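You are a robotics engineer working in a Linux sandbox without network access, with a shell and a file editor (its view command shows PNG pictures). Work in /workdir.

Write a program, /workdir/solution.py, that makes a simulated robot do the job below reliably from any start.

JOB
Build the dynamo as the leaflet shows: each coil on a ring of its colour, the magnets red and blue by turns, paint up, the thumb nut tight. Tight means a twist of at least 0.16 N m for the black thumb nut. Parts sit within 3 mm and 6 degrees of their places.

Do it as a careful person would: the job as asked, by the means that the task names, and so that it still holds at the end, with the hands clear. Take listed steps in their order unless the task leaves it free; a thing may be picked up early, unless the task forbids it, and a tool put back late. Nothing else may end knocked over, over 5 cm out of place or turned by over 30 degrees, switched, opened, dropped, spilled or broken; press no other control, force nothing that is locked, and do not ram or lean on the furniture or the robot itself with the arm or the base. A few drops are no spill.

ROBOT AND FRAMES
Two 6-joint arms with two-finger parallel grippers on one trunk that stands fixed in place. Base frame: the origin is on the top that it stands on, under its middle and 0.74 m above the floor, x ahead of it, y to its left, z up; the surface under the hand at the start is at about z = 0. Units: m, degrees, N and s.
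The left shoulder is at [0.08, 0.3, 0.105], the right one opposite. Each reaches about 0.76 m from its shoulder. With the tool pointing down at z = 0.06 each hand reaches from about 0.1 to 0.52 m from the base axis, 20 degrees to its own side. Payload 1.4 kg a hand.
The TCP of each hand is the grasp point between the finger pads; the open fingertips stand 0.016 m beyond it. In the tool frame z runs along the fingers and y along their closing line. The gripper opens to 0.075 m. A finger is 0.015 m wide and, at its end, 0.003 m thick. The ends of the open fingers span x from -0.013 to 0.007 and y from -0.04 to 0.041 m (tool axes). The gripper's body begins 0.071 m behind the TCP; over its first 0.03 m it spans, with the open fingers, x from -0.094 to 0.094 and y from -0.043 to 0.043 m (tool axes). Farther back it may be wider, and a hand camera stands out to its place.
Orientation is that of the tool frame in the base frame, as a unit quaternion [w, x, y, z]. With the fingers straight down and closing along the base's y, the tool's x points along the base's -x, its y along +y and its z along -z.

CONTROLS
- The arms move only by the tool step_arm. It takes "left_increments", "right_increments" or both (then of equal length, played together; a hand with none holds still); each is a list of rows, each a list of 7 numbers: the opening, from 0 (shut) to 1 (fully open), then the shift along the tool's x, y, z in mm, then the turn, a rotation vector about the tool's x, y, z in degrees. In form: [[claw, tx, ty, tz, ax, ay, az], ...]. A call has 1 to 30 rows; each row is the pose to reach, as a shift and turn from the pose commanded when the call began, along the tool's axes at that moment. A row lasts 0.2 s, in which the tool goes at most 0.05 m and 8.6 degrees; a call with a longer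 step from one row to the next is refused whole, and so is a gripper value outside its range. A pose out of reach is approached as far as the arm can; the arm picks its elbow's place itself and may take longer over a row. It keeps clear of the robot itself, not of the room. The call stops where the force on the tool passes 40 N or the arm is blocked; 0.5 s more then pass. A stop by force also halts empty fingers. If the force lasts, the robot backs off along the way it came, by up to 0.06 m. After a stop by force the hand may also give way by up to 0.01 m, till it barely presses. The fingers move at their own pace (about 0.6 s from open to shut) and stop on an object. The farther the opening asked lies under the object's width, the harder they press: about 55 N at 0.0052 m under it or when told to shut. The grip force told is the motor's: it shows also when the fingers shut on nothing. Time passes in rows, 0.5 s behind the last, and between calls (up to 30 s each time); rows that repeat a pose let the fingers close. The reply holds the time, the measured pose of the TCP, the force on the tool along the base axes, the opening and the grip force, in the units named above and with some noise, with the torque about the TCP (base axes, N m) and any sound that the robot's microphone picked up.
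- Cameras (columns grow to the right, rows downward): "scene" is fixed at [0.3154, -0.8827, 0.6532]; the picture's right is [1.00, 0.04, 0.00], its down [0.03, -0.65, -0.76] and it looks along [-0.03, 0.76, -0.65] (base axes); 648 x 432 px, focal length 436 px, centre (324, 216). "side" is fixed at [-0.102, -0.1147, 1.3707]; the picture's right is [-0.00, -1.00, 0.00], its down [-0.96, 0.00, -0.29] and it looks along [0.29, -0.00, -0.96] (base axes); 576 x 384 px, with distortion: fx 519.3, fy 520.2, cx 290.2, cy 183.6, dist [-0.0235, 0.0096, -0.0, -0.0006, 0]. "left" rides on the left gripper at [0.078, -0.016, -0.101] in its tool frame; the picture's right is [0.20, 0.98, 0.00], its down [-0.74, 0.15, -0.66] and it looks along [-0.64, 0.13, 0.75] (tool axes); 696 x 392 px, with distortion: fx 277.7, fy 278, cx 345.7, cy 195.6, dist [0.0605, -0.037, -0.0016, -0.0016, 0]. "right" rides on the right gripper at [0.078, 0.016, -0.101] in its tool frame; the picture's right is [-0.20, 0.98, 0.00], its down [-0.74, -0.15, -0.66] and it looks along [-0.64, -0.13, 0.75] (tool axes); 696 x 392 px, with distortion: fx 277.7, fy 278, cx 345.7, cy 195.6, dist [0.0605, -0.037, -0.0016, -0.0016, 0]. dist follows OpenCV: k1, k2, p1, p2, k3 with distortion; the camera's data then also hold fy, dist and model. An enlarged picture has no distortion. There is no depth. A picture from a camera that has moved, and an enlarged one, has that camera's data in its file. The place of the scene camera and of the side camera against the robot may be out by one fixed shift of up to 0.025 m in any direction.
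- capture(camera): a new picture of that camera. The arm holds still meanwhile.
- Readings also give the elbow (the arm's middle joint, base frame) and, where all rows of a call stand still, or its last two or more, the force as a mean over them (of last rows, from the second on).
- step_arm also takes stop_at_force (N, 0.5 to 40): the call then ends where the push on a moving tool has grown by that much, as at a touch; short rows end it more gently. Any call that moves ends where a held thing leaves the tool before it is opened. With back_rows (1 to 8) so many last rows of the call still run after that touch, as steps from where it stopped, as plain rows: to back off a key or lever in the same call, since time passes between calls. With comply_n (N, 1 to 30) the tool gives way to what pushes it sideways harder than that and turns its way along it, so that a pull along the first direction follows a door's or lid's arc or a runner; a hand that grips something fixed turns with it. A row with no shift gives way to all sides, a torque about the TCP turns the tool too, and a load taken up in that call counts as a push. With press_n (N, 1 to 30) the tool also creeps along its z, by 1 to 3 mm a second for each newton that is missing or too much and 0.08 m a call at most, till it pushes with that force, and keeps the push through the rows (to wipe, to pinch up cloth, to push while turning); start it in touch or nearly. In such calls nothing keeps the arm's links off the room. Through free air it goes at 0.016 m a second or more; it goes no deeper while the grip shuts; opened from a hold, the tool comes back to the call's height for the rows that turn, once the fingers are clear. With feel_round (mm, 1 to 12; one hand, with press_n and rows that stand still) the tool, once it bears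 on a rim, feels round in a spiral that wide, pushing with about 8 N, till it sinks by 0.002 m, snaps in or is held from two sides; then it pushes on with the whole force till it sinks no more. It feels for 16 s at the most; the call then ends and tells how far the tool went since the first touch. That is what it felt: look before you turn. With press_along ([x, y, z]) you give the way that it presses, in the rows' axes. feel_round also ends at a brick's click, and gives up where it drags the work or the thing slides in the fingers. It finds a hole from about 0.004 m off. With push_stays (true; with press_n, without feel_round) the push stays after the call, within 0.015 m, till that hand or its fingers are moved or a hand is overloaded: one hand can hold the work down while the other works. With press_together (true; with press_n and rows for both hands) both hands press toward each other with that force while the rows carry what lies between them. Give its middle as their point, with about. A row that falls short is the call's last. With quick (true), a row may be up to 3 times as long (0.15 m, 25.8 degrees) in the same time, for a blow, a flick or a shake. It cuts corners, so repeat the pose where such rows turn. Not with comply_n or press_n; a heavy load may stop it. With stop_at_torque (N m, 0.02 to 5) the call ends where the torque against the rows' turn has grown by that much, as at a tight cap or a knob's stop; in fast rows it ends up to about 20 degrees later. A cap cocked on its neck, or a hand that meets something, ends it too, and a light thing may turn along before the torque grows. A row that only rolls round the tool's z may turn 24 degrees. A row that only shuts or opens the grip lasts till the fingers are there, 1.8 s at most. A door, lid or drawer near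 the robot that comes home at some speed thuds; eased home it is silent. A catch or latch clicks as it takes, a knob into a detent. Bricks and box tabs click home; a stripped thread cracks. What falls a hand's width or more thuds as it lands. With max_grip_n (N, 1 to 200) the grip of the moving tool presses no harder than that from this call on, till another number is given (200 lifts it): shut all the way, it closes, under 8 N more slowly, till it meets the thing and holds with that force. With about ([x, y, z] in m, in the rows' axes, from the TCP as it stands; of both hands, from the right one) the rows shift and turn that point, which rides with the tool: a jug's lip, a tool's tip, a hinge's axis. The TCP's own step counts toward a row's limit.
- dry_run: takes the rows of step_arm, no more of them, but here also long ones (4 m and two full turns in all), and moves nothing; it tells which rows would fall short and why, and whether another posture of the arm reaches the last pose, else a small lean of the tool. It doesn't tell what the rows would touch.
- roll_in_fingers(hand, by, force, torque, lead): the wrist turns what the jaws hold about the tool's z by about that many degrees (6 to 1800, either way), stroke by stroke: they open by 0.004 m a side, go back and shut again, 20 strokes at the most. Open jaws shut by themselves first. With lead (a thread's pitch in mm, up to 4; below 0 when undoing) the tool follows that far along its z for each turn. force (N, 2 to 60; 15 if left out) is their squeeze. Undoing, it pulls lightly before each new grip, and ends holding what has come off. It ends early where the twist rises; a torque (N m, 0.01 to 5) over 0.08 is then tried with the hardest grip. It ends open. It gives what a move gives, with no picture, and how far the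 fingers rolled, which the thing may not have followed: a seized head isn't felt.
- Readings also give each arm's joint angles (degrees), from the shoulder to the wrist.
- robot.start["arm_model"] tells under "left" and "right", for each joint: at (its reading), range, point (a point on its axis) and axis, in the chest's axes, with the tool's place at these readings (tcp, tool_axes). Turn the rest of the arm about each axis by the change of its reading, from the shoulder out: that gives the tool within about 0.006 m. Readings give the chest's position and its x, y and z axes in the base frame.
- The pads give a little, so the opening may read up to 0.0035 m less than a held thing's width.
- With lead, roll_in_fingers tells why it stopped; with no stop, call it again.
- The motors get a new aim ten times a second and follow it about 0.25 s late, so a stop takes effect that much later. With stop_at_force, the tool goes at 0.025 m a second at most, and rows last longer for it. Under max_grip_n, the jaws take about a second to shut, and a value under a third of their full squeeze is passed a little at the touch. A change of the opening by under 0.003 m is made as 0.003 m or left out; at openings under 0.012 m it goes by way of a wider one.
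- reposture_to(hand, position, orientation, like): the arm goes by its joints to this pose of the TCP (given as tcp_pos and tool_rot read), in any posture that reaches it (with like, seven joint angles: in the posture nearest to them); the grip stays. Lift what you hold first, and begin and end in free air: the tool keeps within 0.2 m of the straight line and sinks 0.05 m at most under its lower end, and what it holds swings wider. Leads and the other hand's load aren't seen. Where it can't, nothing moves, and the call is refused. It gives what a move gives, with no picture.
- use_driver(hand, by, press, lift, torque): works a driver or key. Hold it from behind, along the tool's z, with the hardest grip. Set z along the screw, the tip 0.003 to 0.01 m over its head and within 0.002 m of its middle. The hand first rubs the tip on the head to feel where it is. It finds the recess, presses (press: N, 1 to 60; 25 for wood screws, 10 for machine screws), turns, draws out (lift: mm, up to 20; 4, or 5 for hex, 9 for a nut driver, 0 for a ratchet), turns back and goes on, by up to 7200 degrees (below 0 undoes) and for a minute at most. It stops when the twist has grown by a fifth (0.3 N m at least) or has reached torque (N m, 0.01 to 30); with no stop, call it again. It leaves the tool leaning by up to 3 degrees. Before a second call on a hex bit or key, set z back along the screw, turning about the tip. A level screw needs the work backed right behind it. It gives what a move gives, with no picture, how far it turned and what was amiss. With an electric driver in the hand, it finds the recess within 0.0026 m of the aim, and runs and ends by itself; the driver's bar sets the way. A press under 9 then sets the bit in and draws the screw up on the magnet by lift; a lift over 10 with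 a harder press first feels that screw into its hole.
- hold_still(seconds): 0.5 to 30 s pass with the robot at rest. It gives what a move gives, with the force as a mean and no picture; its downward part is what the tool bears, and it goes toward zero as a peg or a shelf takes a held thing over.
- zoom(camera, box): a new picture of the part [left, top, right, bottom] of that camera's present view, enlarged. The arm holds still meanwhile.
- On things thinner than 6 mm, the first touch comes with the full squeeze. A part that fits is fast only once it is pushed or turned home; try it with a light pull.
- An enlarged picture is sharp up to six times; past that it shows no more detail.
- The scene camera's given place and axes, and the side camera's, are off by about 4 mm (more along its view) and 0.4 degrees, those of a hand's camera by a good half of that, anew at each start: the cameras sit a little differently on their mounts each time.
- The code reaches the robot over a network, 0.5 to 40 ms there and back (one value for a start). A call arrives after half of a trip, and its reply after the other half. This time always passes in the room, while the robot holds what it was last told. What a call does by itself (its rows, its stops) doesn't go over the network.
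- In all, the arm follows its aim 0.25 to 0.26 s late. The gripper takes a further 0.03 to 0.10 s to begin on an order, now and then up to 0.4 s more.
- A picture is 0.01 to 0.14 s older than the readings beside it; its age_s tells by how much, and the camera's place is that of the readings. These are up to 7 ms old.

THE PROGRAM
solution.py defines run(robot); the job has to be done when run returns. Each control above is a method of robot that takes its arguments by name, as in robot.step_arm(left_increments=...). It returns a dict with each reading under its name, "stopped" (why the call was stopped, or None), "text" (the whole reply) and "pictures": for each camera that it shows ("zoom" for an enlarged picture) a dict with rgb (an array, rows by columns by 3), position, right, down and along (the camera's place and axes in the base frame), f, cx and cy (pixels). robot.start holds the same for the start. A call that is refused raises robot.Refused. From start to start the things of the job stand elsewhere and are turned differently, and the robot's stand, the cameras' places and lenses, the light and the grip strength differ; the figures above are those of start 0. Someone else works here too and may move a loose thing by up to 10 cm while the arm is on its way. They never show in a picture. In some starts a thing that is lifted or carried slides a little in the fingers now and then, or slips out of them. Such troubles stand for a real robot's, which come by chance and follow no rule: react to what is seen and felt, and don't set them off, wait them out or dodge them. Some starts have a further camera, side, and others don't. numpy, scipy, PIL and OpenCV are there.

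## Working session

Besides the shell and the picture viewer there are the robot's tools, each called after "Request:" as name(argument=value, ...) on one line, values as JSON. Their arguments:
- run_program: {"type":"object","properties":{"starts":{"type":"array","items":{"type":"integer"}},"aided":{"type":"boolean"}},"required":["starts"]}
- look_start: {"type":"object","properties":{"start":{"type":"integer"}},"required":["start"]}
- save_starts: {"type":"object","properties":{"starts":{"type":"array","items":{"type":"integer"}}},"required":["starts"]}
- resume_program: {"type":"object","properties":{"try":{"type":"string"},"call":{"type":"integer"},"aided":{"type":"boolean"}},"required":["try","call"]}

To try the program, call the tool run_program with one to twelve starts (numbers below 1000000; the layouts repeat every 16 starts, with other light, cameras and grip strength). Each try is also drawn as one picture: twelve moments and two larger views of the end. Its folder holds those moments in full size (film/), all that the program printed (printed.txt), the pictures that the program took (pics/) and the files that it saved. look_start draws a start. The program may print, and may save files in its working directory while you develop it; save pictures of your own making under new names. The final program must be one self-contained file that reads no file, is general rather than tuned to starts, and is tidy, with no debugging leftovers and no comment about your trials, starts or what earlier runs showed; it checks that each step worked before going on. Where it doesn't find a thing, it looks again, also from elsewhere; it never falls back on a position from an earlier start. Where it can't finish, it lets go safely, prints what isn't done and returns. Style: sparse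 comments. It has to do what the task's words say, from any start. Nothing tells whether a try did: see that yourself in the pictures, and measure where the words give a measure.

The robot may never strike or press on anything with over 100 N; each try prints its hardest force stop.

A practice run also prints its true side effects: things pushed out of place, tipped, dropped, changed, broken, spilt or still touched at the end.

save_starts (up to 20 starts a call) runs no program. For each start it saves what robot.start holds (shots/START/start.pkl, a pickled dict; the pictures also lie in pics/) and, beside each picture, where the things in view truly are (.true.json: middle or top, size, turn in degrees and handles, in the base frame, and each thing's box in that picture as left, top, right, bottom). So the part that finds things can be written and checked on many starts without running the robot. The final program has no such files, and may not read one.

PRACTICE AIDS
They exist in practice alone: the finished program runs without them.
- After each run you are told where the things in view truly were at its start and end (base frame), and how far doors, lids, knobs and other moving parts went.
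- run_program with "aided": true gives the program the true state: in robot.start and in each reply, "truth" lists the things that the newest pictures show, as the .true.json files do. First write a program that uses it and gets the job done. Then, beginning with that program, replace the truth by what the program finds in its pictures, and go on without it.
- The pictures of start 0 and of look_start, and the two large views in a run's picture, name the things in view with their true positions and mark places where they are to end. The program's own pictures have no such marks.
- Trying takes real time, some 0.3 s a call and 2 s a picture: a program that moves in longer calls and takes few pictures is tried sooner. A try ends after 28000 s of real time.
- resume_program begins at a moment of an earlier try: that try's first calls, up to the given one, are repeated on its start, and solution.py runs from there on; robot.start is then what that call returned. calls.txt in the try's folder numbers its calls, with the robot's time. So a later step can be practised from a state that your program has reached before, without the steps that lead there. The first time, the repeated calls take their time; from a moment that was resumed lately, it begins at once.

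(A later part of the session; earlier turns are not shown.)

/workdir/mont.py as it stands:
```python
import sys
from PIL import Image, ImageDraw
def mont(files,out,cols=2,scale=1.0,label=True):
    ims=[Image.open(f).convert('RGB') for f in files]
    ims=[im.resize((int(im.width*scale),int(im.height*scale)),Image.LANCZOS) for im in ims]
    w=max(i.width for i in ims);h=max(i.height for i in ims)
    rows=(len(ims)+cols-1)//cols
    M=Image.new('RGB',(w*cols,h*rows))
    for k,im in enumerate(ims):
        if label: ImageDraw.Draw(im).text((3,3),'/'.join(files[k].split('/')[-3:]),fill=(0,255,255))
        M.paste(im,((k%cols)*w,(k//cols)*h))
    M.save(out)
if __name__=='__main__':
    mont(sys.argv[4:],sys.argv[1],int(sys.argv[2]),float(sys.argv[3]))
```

View /workdir/v/a.png

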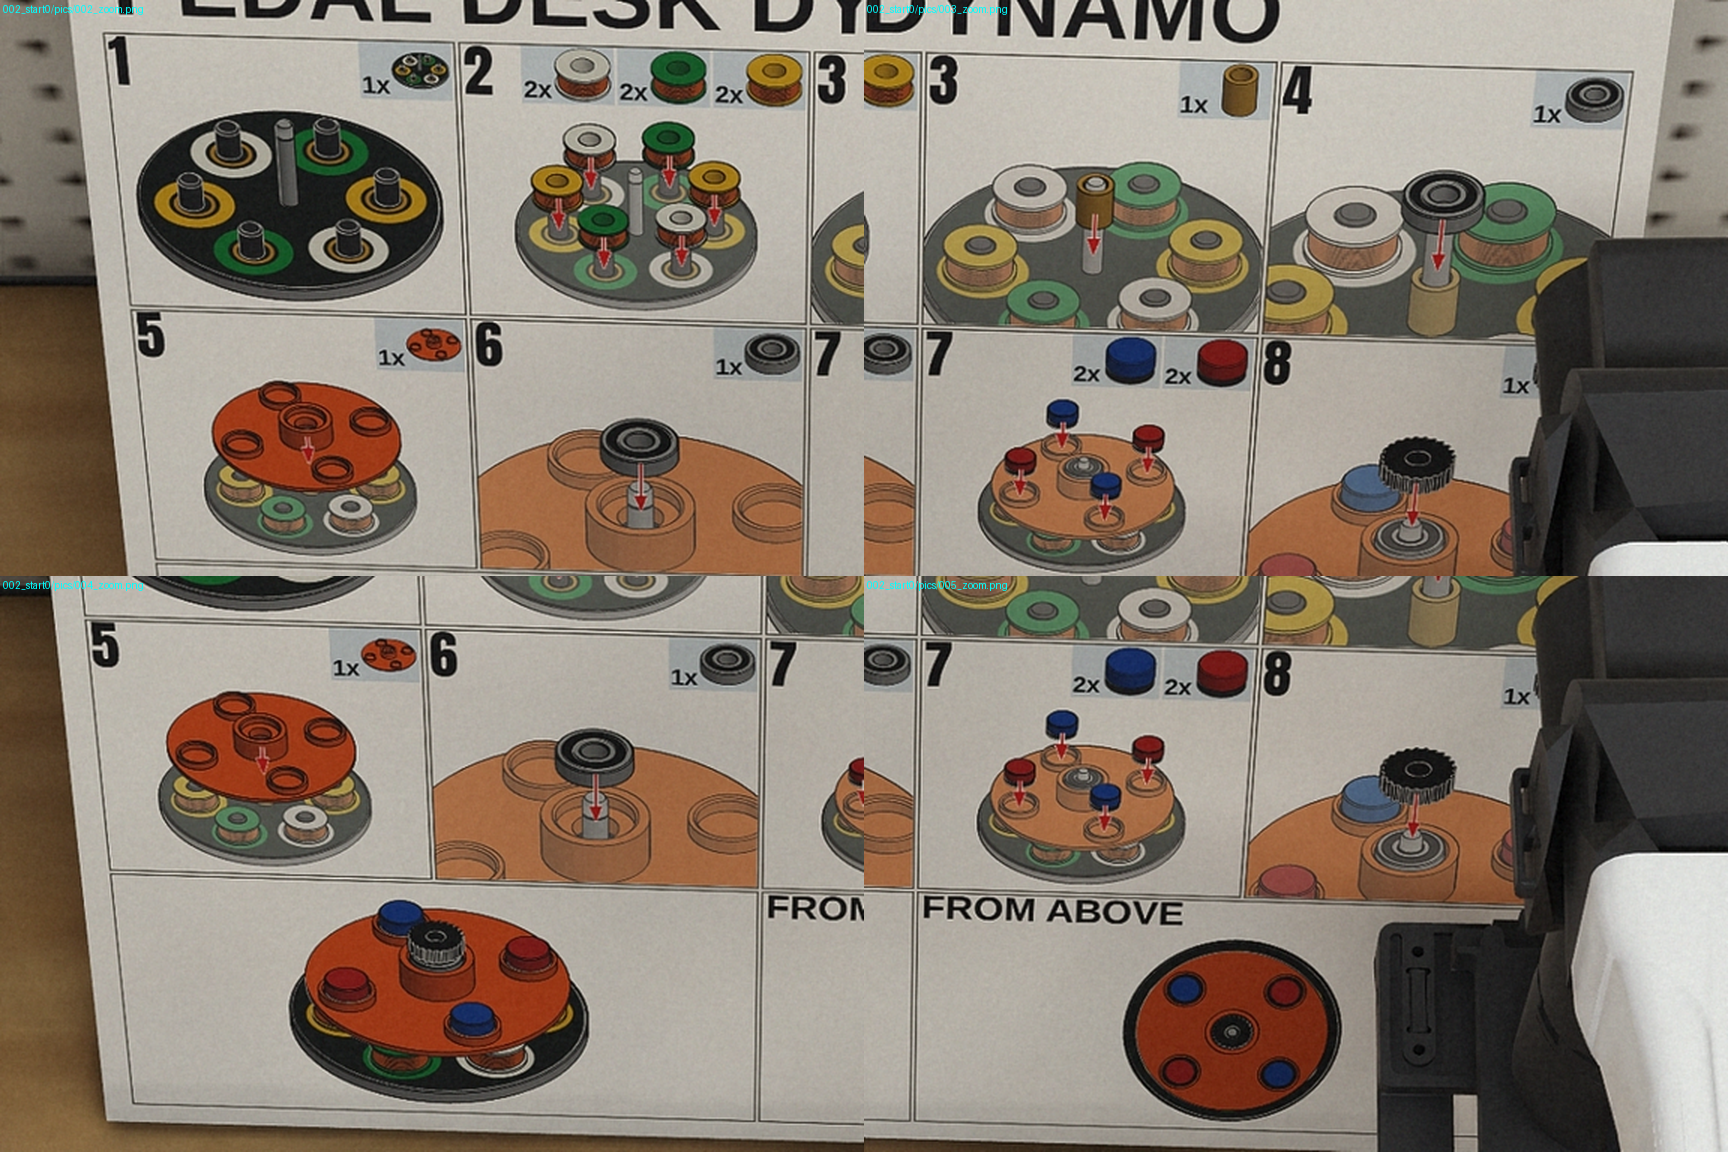

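View /workdir/v/b.png

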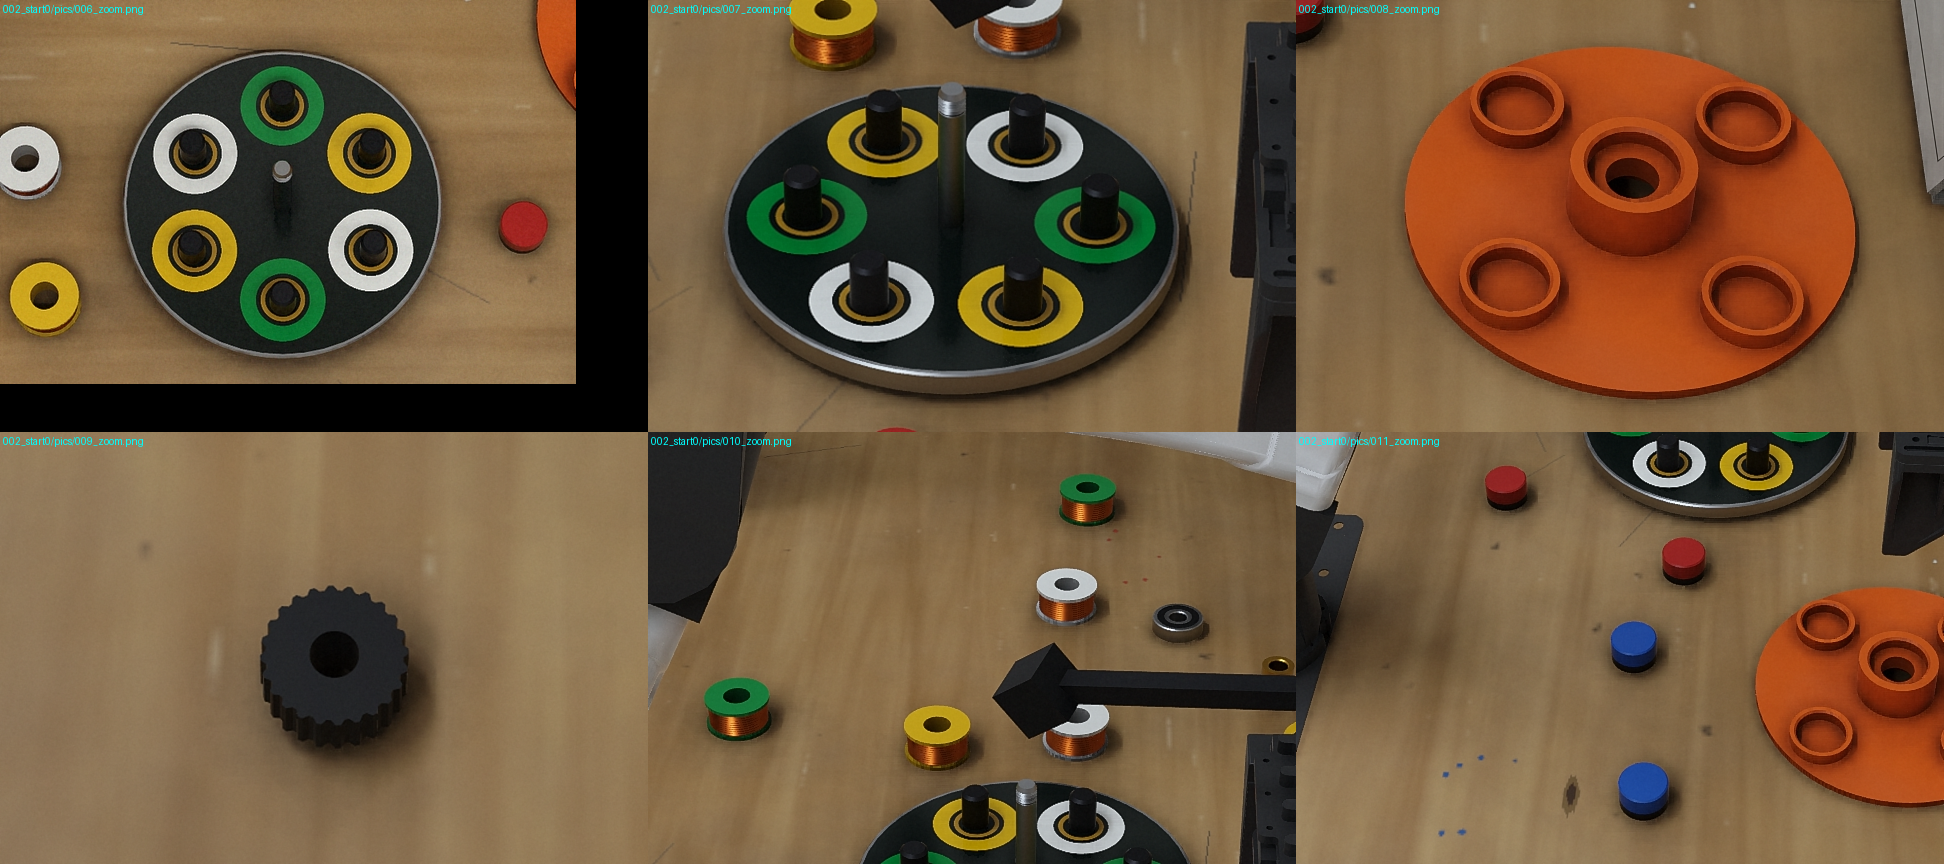

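```bash
cd /workdir; cat > lay.py <<'EOF'
import json,glob,pickle,numpy as np
for s in range(16):
    T={}
    for f in glob.glob(f'shots/{s}/pics/*.true.json'):
        for t in json.load(open(f))['things']:
            T[(t['name'],tuple(t['centre']))]=t
    st=pickle.load(open(f'shots/{s}/start.pkl','rb'))
    print(s,len(T),list(st['pictures']),st['left_tcp_pos'],st['right_tcp_pos'],st['chest position'],st['pictures']['scene']['position'],st['pictures']['scene']['f'],st['pictures']['scene']['rgb'].shape, st['pictures'].get('side',{}).get('position'))
    print('   ',' | '.join(f"{k[0]} {k[1][0]:.3f},{k[1][1]:.3f}"+(f" t{t['tilt']}" if t['tilt'] else '')+(f" yaw{t['yaw']}" if 'stator' in k[0] else '') for k,t in sorted(T.items())))
    print('   ',set((t['name'][-6:],tuple(t['size'])) for t in T.values()))
EOF
python3 lay.py; python3 mont.py v/a.png 3 1 shots/{0,1,2,3,4,5,6,7,8}/pics/000_scene.png;  python3 mont.py v/b.png 3 1 shots/{0,1,2,3,4,5,6,7,8,9,10,11}/pics/000_side.png
```

```text
0 16 ['scene', 'right', 'left', 'side'] [0.3986, 0.2972, 0.1365] [0.3984, -0.2971, 0.1313] [0.0001, -0.0001, 0.1049] [ 0.3154 -0.8827  0.6532] 436.4 (432, 648, 3) [-0.102  -0.1147  1.3707]
    black thumb nut 0.311,-0.540 | blue rotor magnet 0.265,-0.305 | blue rotor magnet 0.278,-0.402 | brass shaft sleeve 0.438,0.072 | green coil 0.138,0.037 | green coil 0.329,0.281 | magnet rotor 0.407,-0.324 | red rotor magnet 0.178,-0.180 | red rotor magnet 0.289,-0.238 | rotor bearing 0.384,0.144 | rotor bearing 0.450,-0.062 | stator plate 0.303,-0.110 yaw-90.0 | white coil 0.318,0.163 | white coil 0.326,0.027 | yellow coil 0.250,0.015 | yellow coil 0.455,0.011
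    {('w coil', (0.036, 0.036, 0.018)), ('sleeve', (0.018, 0.018, 0.024)), (' rotor', (0.15, 0.15, 0.026)), ('earing', (0.03, 0.03, 0.009)), ('mb nut', (0.032, 0.032, 0.015)), (' plate', (0.17, 0.17, 0.073)), ('n coil', (0.036, 0.036, 0.018)), ('magnet', (0.025, 0.025, 0.016)), ('e coil', (0.036, 0.036, 0.018))}
1 16 ['scene', 'right', 'left', 'side'] [0.3974, 0.2973, 0.132] [0.3985, -0.2975, 0.1311] [-0.0001, 0.0002, 0.105] [-0.1674 -0.8223  0.6182] 542.8 (432, 648, 3) [-0.6648 -1.6739  1.3996]
    black thumb nut 0.269,-0.449 | blue rotor magnet 0.152,-0.367 | blue rotor magnet 0.246,-0.517 | brass shaft sleeve 0.210,0.005 | dynamo leaflet 0.619,-0.154 | green coil 0.076,-0.080 | green coil 0.379,0.158 | magnet rotor 0.402,-0.419 | red rotor magnet 0.179,-0.283 | red rotor magnet 0.205,-0.432 | rotor bearing 0.478,0.022 | rotor bearing 0.503,0.092 | stator plate 0.303,-0.210 yaw-90.0 | white coil 0.157,-0.062 | yellow coil 0.307,0.146 | yellow coil 0.415,0.022
    {('w coil', (0.036, 0.036, 0.018)), ('sleeve', (0.018, 0.018, 0.024)), (' rotor', (0.15, 0.15, 0.026)), ('earing', (0.03, 0.03, 0.009)), ('eaflet', (0.42, 0.193, 0.265)), ('mb nut', (0.032, 0.032, 0.015)), (' plate', (0.17, 0.17, 0.073)), ('n coil', (0.036, 0.036, 0.018)), ('magnet', (0.025, 0.025, 0.016)), ('e coil', (0.036, 0.036, 0.018))}
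2 16 ['scene', 'right', 'left', 'side'] [0.398, 0.298, 0.1323] [0.3982, -0.2972, 0.1313] [-0.0001, -0.0, 0.1049] [-0.1526 -0.4171  0.8057] 522.6 (432, 648, 3) [ 0.2688 -0.0807  1.0364]
    black thumb nut 0.364,-0.319 | blue rotor magnet 0.039,-0.154 | blue rotor magnet 0.224,-0.232 | brass shaft sleeve 0.285,0.199 | dynamo leaflet 0.566,0.132 | green coil 0.128,0.127 | green coil 0.208,0.392 | magnet rotor 0.357,-0.144 | red rotor magnet 0.077,0.018 | red rotor magnet 0.141,-0.165 | rotor bearing 0.418,0.202 | rotor bearing 0.428,0.325 | white coil 0.199,0.251 | white coil 0.344,0.176 | yellow coil 0.306,0.261 | yellow coil 0.330,0.395
    {('w coil', (0.036, 0.036, 0.018)), ('sleeve', (0.018, 0.018, 0.024)), (' rotor', (0.15, 0.15, 0.026)), ('earing', (0.03, 0.03, 0.009)), ('eaflet', (0.42, 0.193, 0.265)), ('mb nut', (0.032, 0.032, 0.015)), ('n coil', (0.036, 0.036, 0.018)), ('magnet', (0.025, 0.025, 0.016)), ('e coil', (0.036, 0.036, 0.018))}
3 16 ['scene', 'right', 'left', 'side'] [0.3989, 0.297, 0.1248] [0.3979, -0.2975, 0.1311] [-0.0, 0.0001, 0.105] [-0.2126 -0.5948  0.8811] 536.9 (432, 648, 3) [ 0.0575 -0.1257  1.1131]
    black thumb nut 0.441,-0.500 | blue rotor magnet 0.192,-0.423 | blue rotor magnet 0.263,-0.276 | brass shaft sleeve 0.402,0.206 | green coil 0.256,0.087 | green coil 0.330,0.063 | magnet rotor 0.393,-0.375 | red rotor magnet 0.061,-0.153 | red rotor magnet 0.162,-0.106 | rotor bearing 0.322,0.141 | rotor bearing 0.464,0.180 | stator plate 0.303,-0.110 yaw-90.0 | white coil 0.171,-0.030 | white coil 0.466,0.017 | yellow coil 0.117,0.141 | yellow coil 0.433,0.118
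    {('w coil', (0.036, 0.036, 0.018)), ('sleeve', (0.018, 0.018, 0.024)), (' rotor', (0.15, 0.15, 0.026)), ('earing', (0.03, 0.03, 0.009)), ('mb nut', (0.032, 0.032, 0.015)), (' plate', (0.17, 0.17, 0.073)), ('n coil', (0.036, 0.036, 0.018)), ('magnet', (0.025, 0.025, 0.016)), ('e coil', (0.036, 0.036, 0.018))}
4 16 ['scene', 'right', 'left', 'side'] [0.3968, 0.2974, 0.1333] [0.3987, -0.2974, 0.1314] [0.0001, -0.0, 0.105] [-0.2981  0.5692  0.7207] 538.5 (432, 648, 3) [-0.1794  0.3275  1.3622]
    black thumb nut 0.310,-0.351 | blue rotor magnet 0.238,-0.258 | blue rotor magnet 0.275,-0.159 | brass shaft sleeve 0.142,0.397 | green coil 0.174,0.134 | green coil 0.403,0.378 | magnet rotor 0.392,-0.103 | red rotor magnet 0.134,0.008 | red rotor magnet 0.194,-0.091 | rotor bearing 0.444,0.035 | rotor bearing 0.580,0.365 | stator plate 0.303,0.090 yaw-90.0 | white coil 0.240,0.268 | white coil 0.448,0.179 | yellow coil 0.222,0.365 | yellow coil 0.319,0.317
    {('w coil', (0.036, 0.036, 0.018)), ('sleeve', (0.018, 0.018, 0.024)), (' rotor', (0.15, 0.15, 0.026)), ('earing', (0.03, 0.03, 0.009)), ('mb nut', (0.032, 0.032, 0.015)), (' plate', (0.17, 0.17, 0.073)), ('n coil', (0.036, 0.036, 0.018)), ('magnet', (0.025, 0.025, 0.016)), ('e coil', (0.036, 0.036, 0.018))}
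5 16 ['scene', 'right', 'left', 'side'] [0.3994, 0.2971, 0.1222] [0.4001, -0.2981, 0.1308] [-0.0001, -0.0001, 0.105] [-0.1394 -0.4051  0.8052] 478.2 (432, 648, 3) [0.3245 0.2945 1.3998]
    black thumb nut 0.256,-0.260 | blue rotor magnet 0.117,-0.222 | blue rotor magnet 0.188,-0.134 | brass shaft sleeve 0.526,0.369 | green coil 0.122,0.148 | green coil 0.342,0.392 | magnet rotor 0.378,-0.149 | red rotor magnet 0.101,-0.026 | red rotor magnet 0.205,-0.025 | rotor bearing 0.395,0.476 | rotor bearing 0.455,0.168 | stator plate 0.303,0.090 yaw-90.0 | white coil 0.179,0.326 | white coil 0.405,0.258 | yellow coil 0.192,0.440 | yellow coil 0.369,0.324
    {('w coil', (0.036, 0.036, 0.018)), ('sleeve', (0.018, 0.018, 0.024)), (' rotor', (0.15, 0.15, 0.026)), ('earing', (0.03, 0.03, 0.009)), ('mb nut', (0.032, 0.032, 0.015)), (' plate', (0.17, 0.17, 0.073)), ('n coil', (0.036, 0.036, 0.018)), ('magnet', (0.025, 0.025, 0.016)), ('e coil', (0.036, 0.036, 0.018))}
6 16 ['scene', 'right', 'left', 'side'] [0.3993, 0.2974, 0.119] [0.3988, -0.2979, 0.1309] [0.0001, -0.0001, 0.1051] [-0.1389 -0.529   0.741 ] 495.0 (432, 648, 3) [0.1132 0.0056 1.0359]
    black thumb nut 0.333,-0.359 | blue rotor magnet 0.259,-0.358 | blue rotor magnet 0.279,-0.152 | brass shaft sleeve 0.465,0.000 | green coil 0.300,0.117 | green coil 0.332,0.220 | magnet rotor 0.418,-0.241 | red rotor magnet 0.121,-0.041 | red rotor magnet 0.213,-0.206 | rotor bearing 0.283,0.342 | rotor bearing 0.497,0.332 | stator plate 0.303,-0.010 yaw-90.0 | white coil 0.210,0.163 | white coil 0.432,0.192 | yellow coil 0.350,0.296 | yellow coil 0.362,0.138
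    {('w coil', (0.036, 0.036, 0.018)), ('sleeve', (0.018, 0.018, 0.024)), (' rotor', (0.15, 0.15, 0.026)), ('earing', (0.03, 0.03, 0.009)), ('mb nut', (0.032, 0.032, 0.015)), (' plate', (0.17, 0.17, 0.073)), ('n coil', (0.036, 0.036, 0.018)), ('magnet', (0.025, 0.025, 0.016)), ('e coil', (0.036, 0.036, 0.018))}
7 16 ['scene', 'right', 'left', 'side'] [0.3989, 0.2973, 0.133] [0.3977, -0.2977, 0.1318] [0.0001, 0.0001, 0.105] [-0.1195 -0.4818  0.8466] 492.6 (432, 648, 3) [0.022  0.2437 0.9822]
    black thumb nut 0.296,-0.408 | blue rotor magnet 0.181,-0.318 | blue rotor magnet 0.206,-0.391 | brass shaft sleeve 0.421,0.009 | green coil 0.147,0.115 | green coil 0.203,0.344 | magnet rotor 0.331,-0.282 | red rotor magnet 0.065,-0.155 | red rotor magnet 0.139,-0.192 | rotor bearing 0.273,0.123 | rotor bearing 0.410,-0.070 | stator plate 0.253,-0.060 yaw-90.0 | white coil 0.358,0.076 | white coil 0.360,0.195 | yellow coil 0.206,0.108 | yellow coil 0.242,0.248
    {('w coil', (0.036, 0.036, 0.018)), ('sleeve', (0.018, 0.018, 0.024)), (' rotor', (0.15, 0.15, 0.026)), ('earing', (0.03, 0.03, 0.009)), ('mb nut', (0.032, 0.032, 0.015)), (' plate', (0.17, 0.17, 0.073)), ('n coil', (0.036, 0.036, 0.018)), ('magnet', (0.025, 0.025, 0.016)), ('e coil', (0.036, 0.036, 0.018))}
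8 16 ['scene', 'right', 'left', 'side'] [0.3991, 0.2974, 0.1263] [0.3996, -0.2975, 0.1308] [-0.0002, 0.0, 0.105] [-0.2519 -0.5281  0.8081] 579.9 (432, 648, 3) [-0.0188 -0.0053  1.08  ]
    black thumb nut 0.404,-0.381 | blue rotor magnet 0.051,-0.100 | blue rotor magnet 0.340,-0.412 | brass shaft sleeve 0.418,0.315 | dynamo leaflet 0.605,-0.077 | green coil 0.284,0.132 | green coil 0.508,0.189 | magnet rotor 0.405,-0.231 | red rotor magnet 0.138,-0.070 | red rotor magnet 0.217,-0.135 | rotor bearing 0.098,0.047 | rotor bearing 0.428,0.377 | white coil 0.157,0.199 | white coil 0.442,0.048 | yellow coil 0.189,0.374 | yellow coil 0.366,0.239
    {('w coil', (0.036, 0.036, 0.018)), ('sleeve', (0.018, 0.018, 0.024)), (' rotor', (0.15, 0.15, 0.026)), ('earing', (0.03, 0.03, 0.009)), ('eaflet', (0.42, 0.193, 0.265)), ('mb nut', (0.032, 0.032, 0.015)), ('n coil', (0.036, 0.036, 0.018)), ('magnet', (0.025, 0.025, 0.016)), ('e coil', (0.036, 0.036, 0.018))}
9 16 ['scene', 'right', 'left', 'side'] [0.3995, 0.2974, 0.1189] [0.3997, -0.2979, 0.1306] [-0.0001, 0.0, 0.105] [-0.1115  0.3986  0.9151] 471.4 (432, 648, 3) [-0.2962 -0.2031  1.3856]
    black thumb nut 0.418,-0.525 | blue rotor magnet 0.153,-0.407 | blue rotor magnet 0.340,-0.425 | brass shaft sleeve 0.401,0.028 | dynamo leaflet 0.570,-0.114 | green coil 0.245,0.020 | green coil 0.275,0.127 | magnet rotor 0.364,-0.291 | red rotor magnet 0.054,-0.155 | red rotor magnet 0.211,-0.353 | rotor bearing 0.118,0.017 | rotor bearing 0.387,-0.080 | white coil 0.195,0.149 | white coil 0.304,0.054 | yellow coil 0.138,0.249 | yellow coil 0.374,0.130
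    {('w coil', (0.036, 0.036, 0.018)), ('sleeve', (0.018, 0.018, 0.024)), (' rotor', (0.15, 0.15, 0.026)), ('earing', (0.03, 0.03, 0.009)), ('eaflet', (0.42, 0.193, 0.265)), ('mb nut', (0.032, 0.032, 0.015)), ('n coil', (0.036, 0.036, 0.018)), ('magnet', (0.025, 0.025, 0.016)), ('e coil', (0.036, 0.036, 0.018))}
10 16 ['scene', 'right', 'left', 'side'] [0.3992, 0.2973, 0.1229] [0.3995, -0.2975, 0.1307] [-0.0001, 0.0001, 0.1049] [-0.0735 -0.4335  0.9335] 487.5 (432, 648, 3) [ 0.6014 -0.269   1.3861]
    black thumb nut 0.469,-0.387 | blue rotor magnet 0.049,-0.109 | blue rotor magnet 0.268,-0.378 | brass shaft sleeve 0.262,0.352 | green coil 0.115,0.158 | green coil 0.365,0.226 | magnet rotor 0.396,-0.220 | red rotor magnet 0.157,-0.098 | red rotor magnet 0.191,-0.173 | rotor bearing 0.266,0.207 | rotor bearing 0.467,0.257 | stator plate 0.303,-0.010 yaw-90.0 | white coil 0.235,0.126 | white coil 0.319,0.135 | yellow coil 0.277,0.413 | yellow coil 0.329,0.288
    {('w coil', (0.036, 0.036, 0.018)), ('sleeve', (0.018, 0.018, 0.024)), (' rotor', (0.15, 0.15, 0.026)), ('earing', (0.03, 0.03, 0.009)), ('mb nut', (0.032, 0.032, 0.015)), (' plate', (0.17, 0.17, 0.073)), ('n coil', (0.036, 0.036, 0.018)), ('magnet', (0.025, 0.025, 0.016)), ('e coil', (0.036, 0.036, 0.018))}
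11 16 ['scene', 'right', 'left', 'side'] [0.3968, 0.2975, 0.134] [0.3972, -0.2974, 0.1317] [-0.0, -0.0001, 0.1049] [-0.31   -0.6682  0.644 ] 536.9 (432, 648, 3) [-0.1864  0.1209  1.3449]
    black thumb nut 0.242,-0.469 | blue rotor magnet 0.185,-0.391 | blue rotor magnet 0.278,-0.399 | brass shaft sleeve 0.519,0.213 | green coil 0.136,0.069 | green coil 0.346,0.245 | magnet rotor 0.406,-0.300 | red rotor magnet 0.234,-0.266 | red rotor magnet 0.270,-0.318 | rotor bearing 0.220,0.212 | rotor bearing 0.447,-0.072 | stator plate 0.303,-0.110 yaw-90.0 | white coil 0.228,0.140 | white coil 0.323,0.072 | yellow coil 0.121,0.141 | yellow coil 0.453,0.087
    {('w coil', (0.036, 0.036, 0.018)), ('sleeve', (0.018, 0.018, 0.024)), (' rotor', (0.15, 0.15, 0.026)), ('earing', (0.03, 0.03, 0.009)), ('mb nut', (0.032, 0.032, 0.015)), (' plate', (0.17, 0.17, 0.073)), ('n coil', (0.036, 0.036, 0.018)), ('magnet', (0.025, 0.025, 0.016)), ('e coil', (0.036, 0.036, 0.018))}
12 16 ['scene', 'right', 'left', 'side'] [0.3979, 0.298, 0.1333] [0.399, -0.2978, 0.1307] [-0.0001, 0.0001, 0.1051] [-0.1472  0.3619  0.9432] 511.5 (432, 648, 3) [-0.1008 -0.328   1.0608]
    black thumb nut 0.508,-0.483 | blue rotor magnet 0.154,-0.238 | blue rotor magnet 0.194,-0.354 | brass shaft sleeve 0.380,0.160 | green coil 0.178,-0.050 | green coil 0.425,0.019 | magnet rotor 0.385,-0.330 | red rotor magnet 0.223,-0.228 | red rotor magnet 0.268,-0.342 | rotor bearing 0.371,0.096 | rotor bearing 0.446,-0.102 | stator plate 0.303,-0.110 yaw-90.0 | white coil 0.188,0.026 | white coil 0.350,0.033 | yellow coil 0.142,0.187 | yellow coil 0.430,0.087
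    {('w coil', (0.036, 0.036, 0.018)), ('sleeve', (0.018, 0.018, 0.024)), (' rotor', (0.15, 0.15, 0.026)), ('earing', (0.03, 0.03, 0.009)), ('mb nut', (0.032, 0.032, 0.015)), (' plate', (0.17, 0.17, 0.073)), ('n coil', (0.036, 0.036, 0.018)), ('magnet', (0.025, 0.025, 0.016)), ('e coil', (0.036, 0.036, 0.018))}
13 16 ['scene', 'right', 'left', 'side'] [0.3987, 0.297, 0.1317] [0.398, -0.2977, 0.1312] [0.0, 0.0001, 0.105] [-0.1324 -0.5568  0.7746] 525.4 (432, 648, 3) [0.0706 0.0687 1.06  ]
    black thumb nut 0.371,-0.414 | blue rotor magnet 0.187,-0.293 | blue rotor magnet 0.240,-0.234 | brass shaft sleeve 0.265,0.153 | dynamo leaflet 0.609,0.061 | green coil 0.150,0.222 | green coil 0.437,0.172 | magnet rotor 0.406,-0.268 | red rotor magnet 0.165,-0.181 | red rotor magnet 0.219,-0.125 | rotor bearing 0.369,0.315 | rotor bearing 0.471,0.075 | white coil 0.285,0.254 | white coil 0.372,0.199 | yellow coil 0.296,0.400 | yellow coil 0.323,0.141
    {('w coil', (0.036, 0.036, 0.018)), ('sleeve', (0.018, 0.018, 0.024)), (' rotor', (0.15, 0.15, 0.026)), ('earing', (0.03, 0.03, 0.009)), ('eaflet', (0.42, 0.193, 0.265)), ('mb nut', (0.032, 0.032, 0.015)), ('n coil', (0.036, 0.036, 0.018)), ('magnet', (0.025, 0.025, 0.016)), ('e coil', (0.036, 0.036, 0.018))}
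14 16 ['scene', 'right', 'left', 'side'] [0.3989, 0.2973, 0.132] [0.3987, -0.2976, 0.1314] [0.0001, -0.0, 0.1051] [-0.1967 -0.5722  0.8133] 590.2 (432, 648, 3) [-0.0767  0.3011  1.4066]
    black thumb nut 0.345,-0.349 | blue rotor magnet 0.047,-0.158 | blue rotor magnet 0.335,-0.403 | brass shaft sleeve 0.145,0.018 | green coil 0.234,0.146 | green coil 0.461,0.252 | magnet rotor 0.417,-0.190 | red rotor magnet 0.154,-0.197 | red rotor magnet 0.250,-0.141 | rotor bearing 0.217,0.373 | rotor bearing 0.549,0.372 | stator plate 0.303,-0.010 yaw-90.0 | white coil 0.235,0.216 | white coil 0.444,0.137 | yellow coil 0.313,0.381 | yellow coil 0.363,0.170
    {('w coil', (0.036, 0.036, 0.018)), ('sleeve', (0.018, 0.018, 0.024)), (' rotor', (0.15, 0.15, 0.026)), ('earing', (0.03, 0.03, 0.009)), ('mb nut', (0.032, 0.032, 0.015)), (' plate', (0.17, 0.17, 0.073)), ('n coil', (0.036, 0.036, 0.018)), ('magnet', (0.025, 0.025, 0.016)), ('e coil', (0.036, 0.036, 0.018))}
15 16 ['scene', 'right', 'left', 'side'] [0.3989, 0.2973, 0.1251] [0.3989, -0.2973, 0.1309] [0.0001, -0.0001, 0.105] [-0.0098 -0.0587  1.0783] 456.6 (432, 648, 3) [-0.4069 -0.9516  0.9051]
    black thumb nut 0.232,-0.480 | blue rotor magnet 0.159,-0.296 | blue rotor magnet 0.270,-0.212 | brass shaft sleeve 0.475,-0.039 | green coil 0.289,0.151 | green coil 0.447,0.285 | magnet rotor 0.410,-0.226 | red rotor magnet 0.181,-0.213 | red rotor magnet 0.232,-0.147 | rotor bearing 0.280,0.211 | rotor bearing 0.400,0.151 | stator plate 0.303,-0.010 yaw-90.0 | white coil 0.169,0.202 | white coil 0.469,0.080 | yellow coil 0.109,0.157 | yellow coil 0.357,0.224
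    {('w coil', (0.036, 0.036, 0.018)), ('sleeve', (0.018, 0.018, 0.024)), (' rotor', (0.15, 0.15, 0.026)), ('earing', (0.03, 0.03, 0.009)), ('mb nut', (0.032, 0.032, 0.015)), (' plate', (0.17, 0.17, 0.073)), ('n coil', (0.036, 0.036, 0.018)), ('magnet', (0.025, 0.025, 0.016)), ('e coil', (0.036, 0.036, 0.018))}
```

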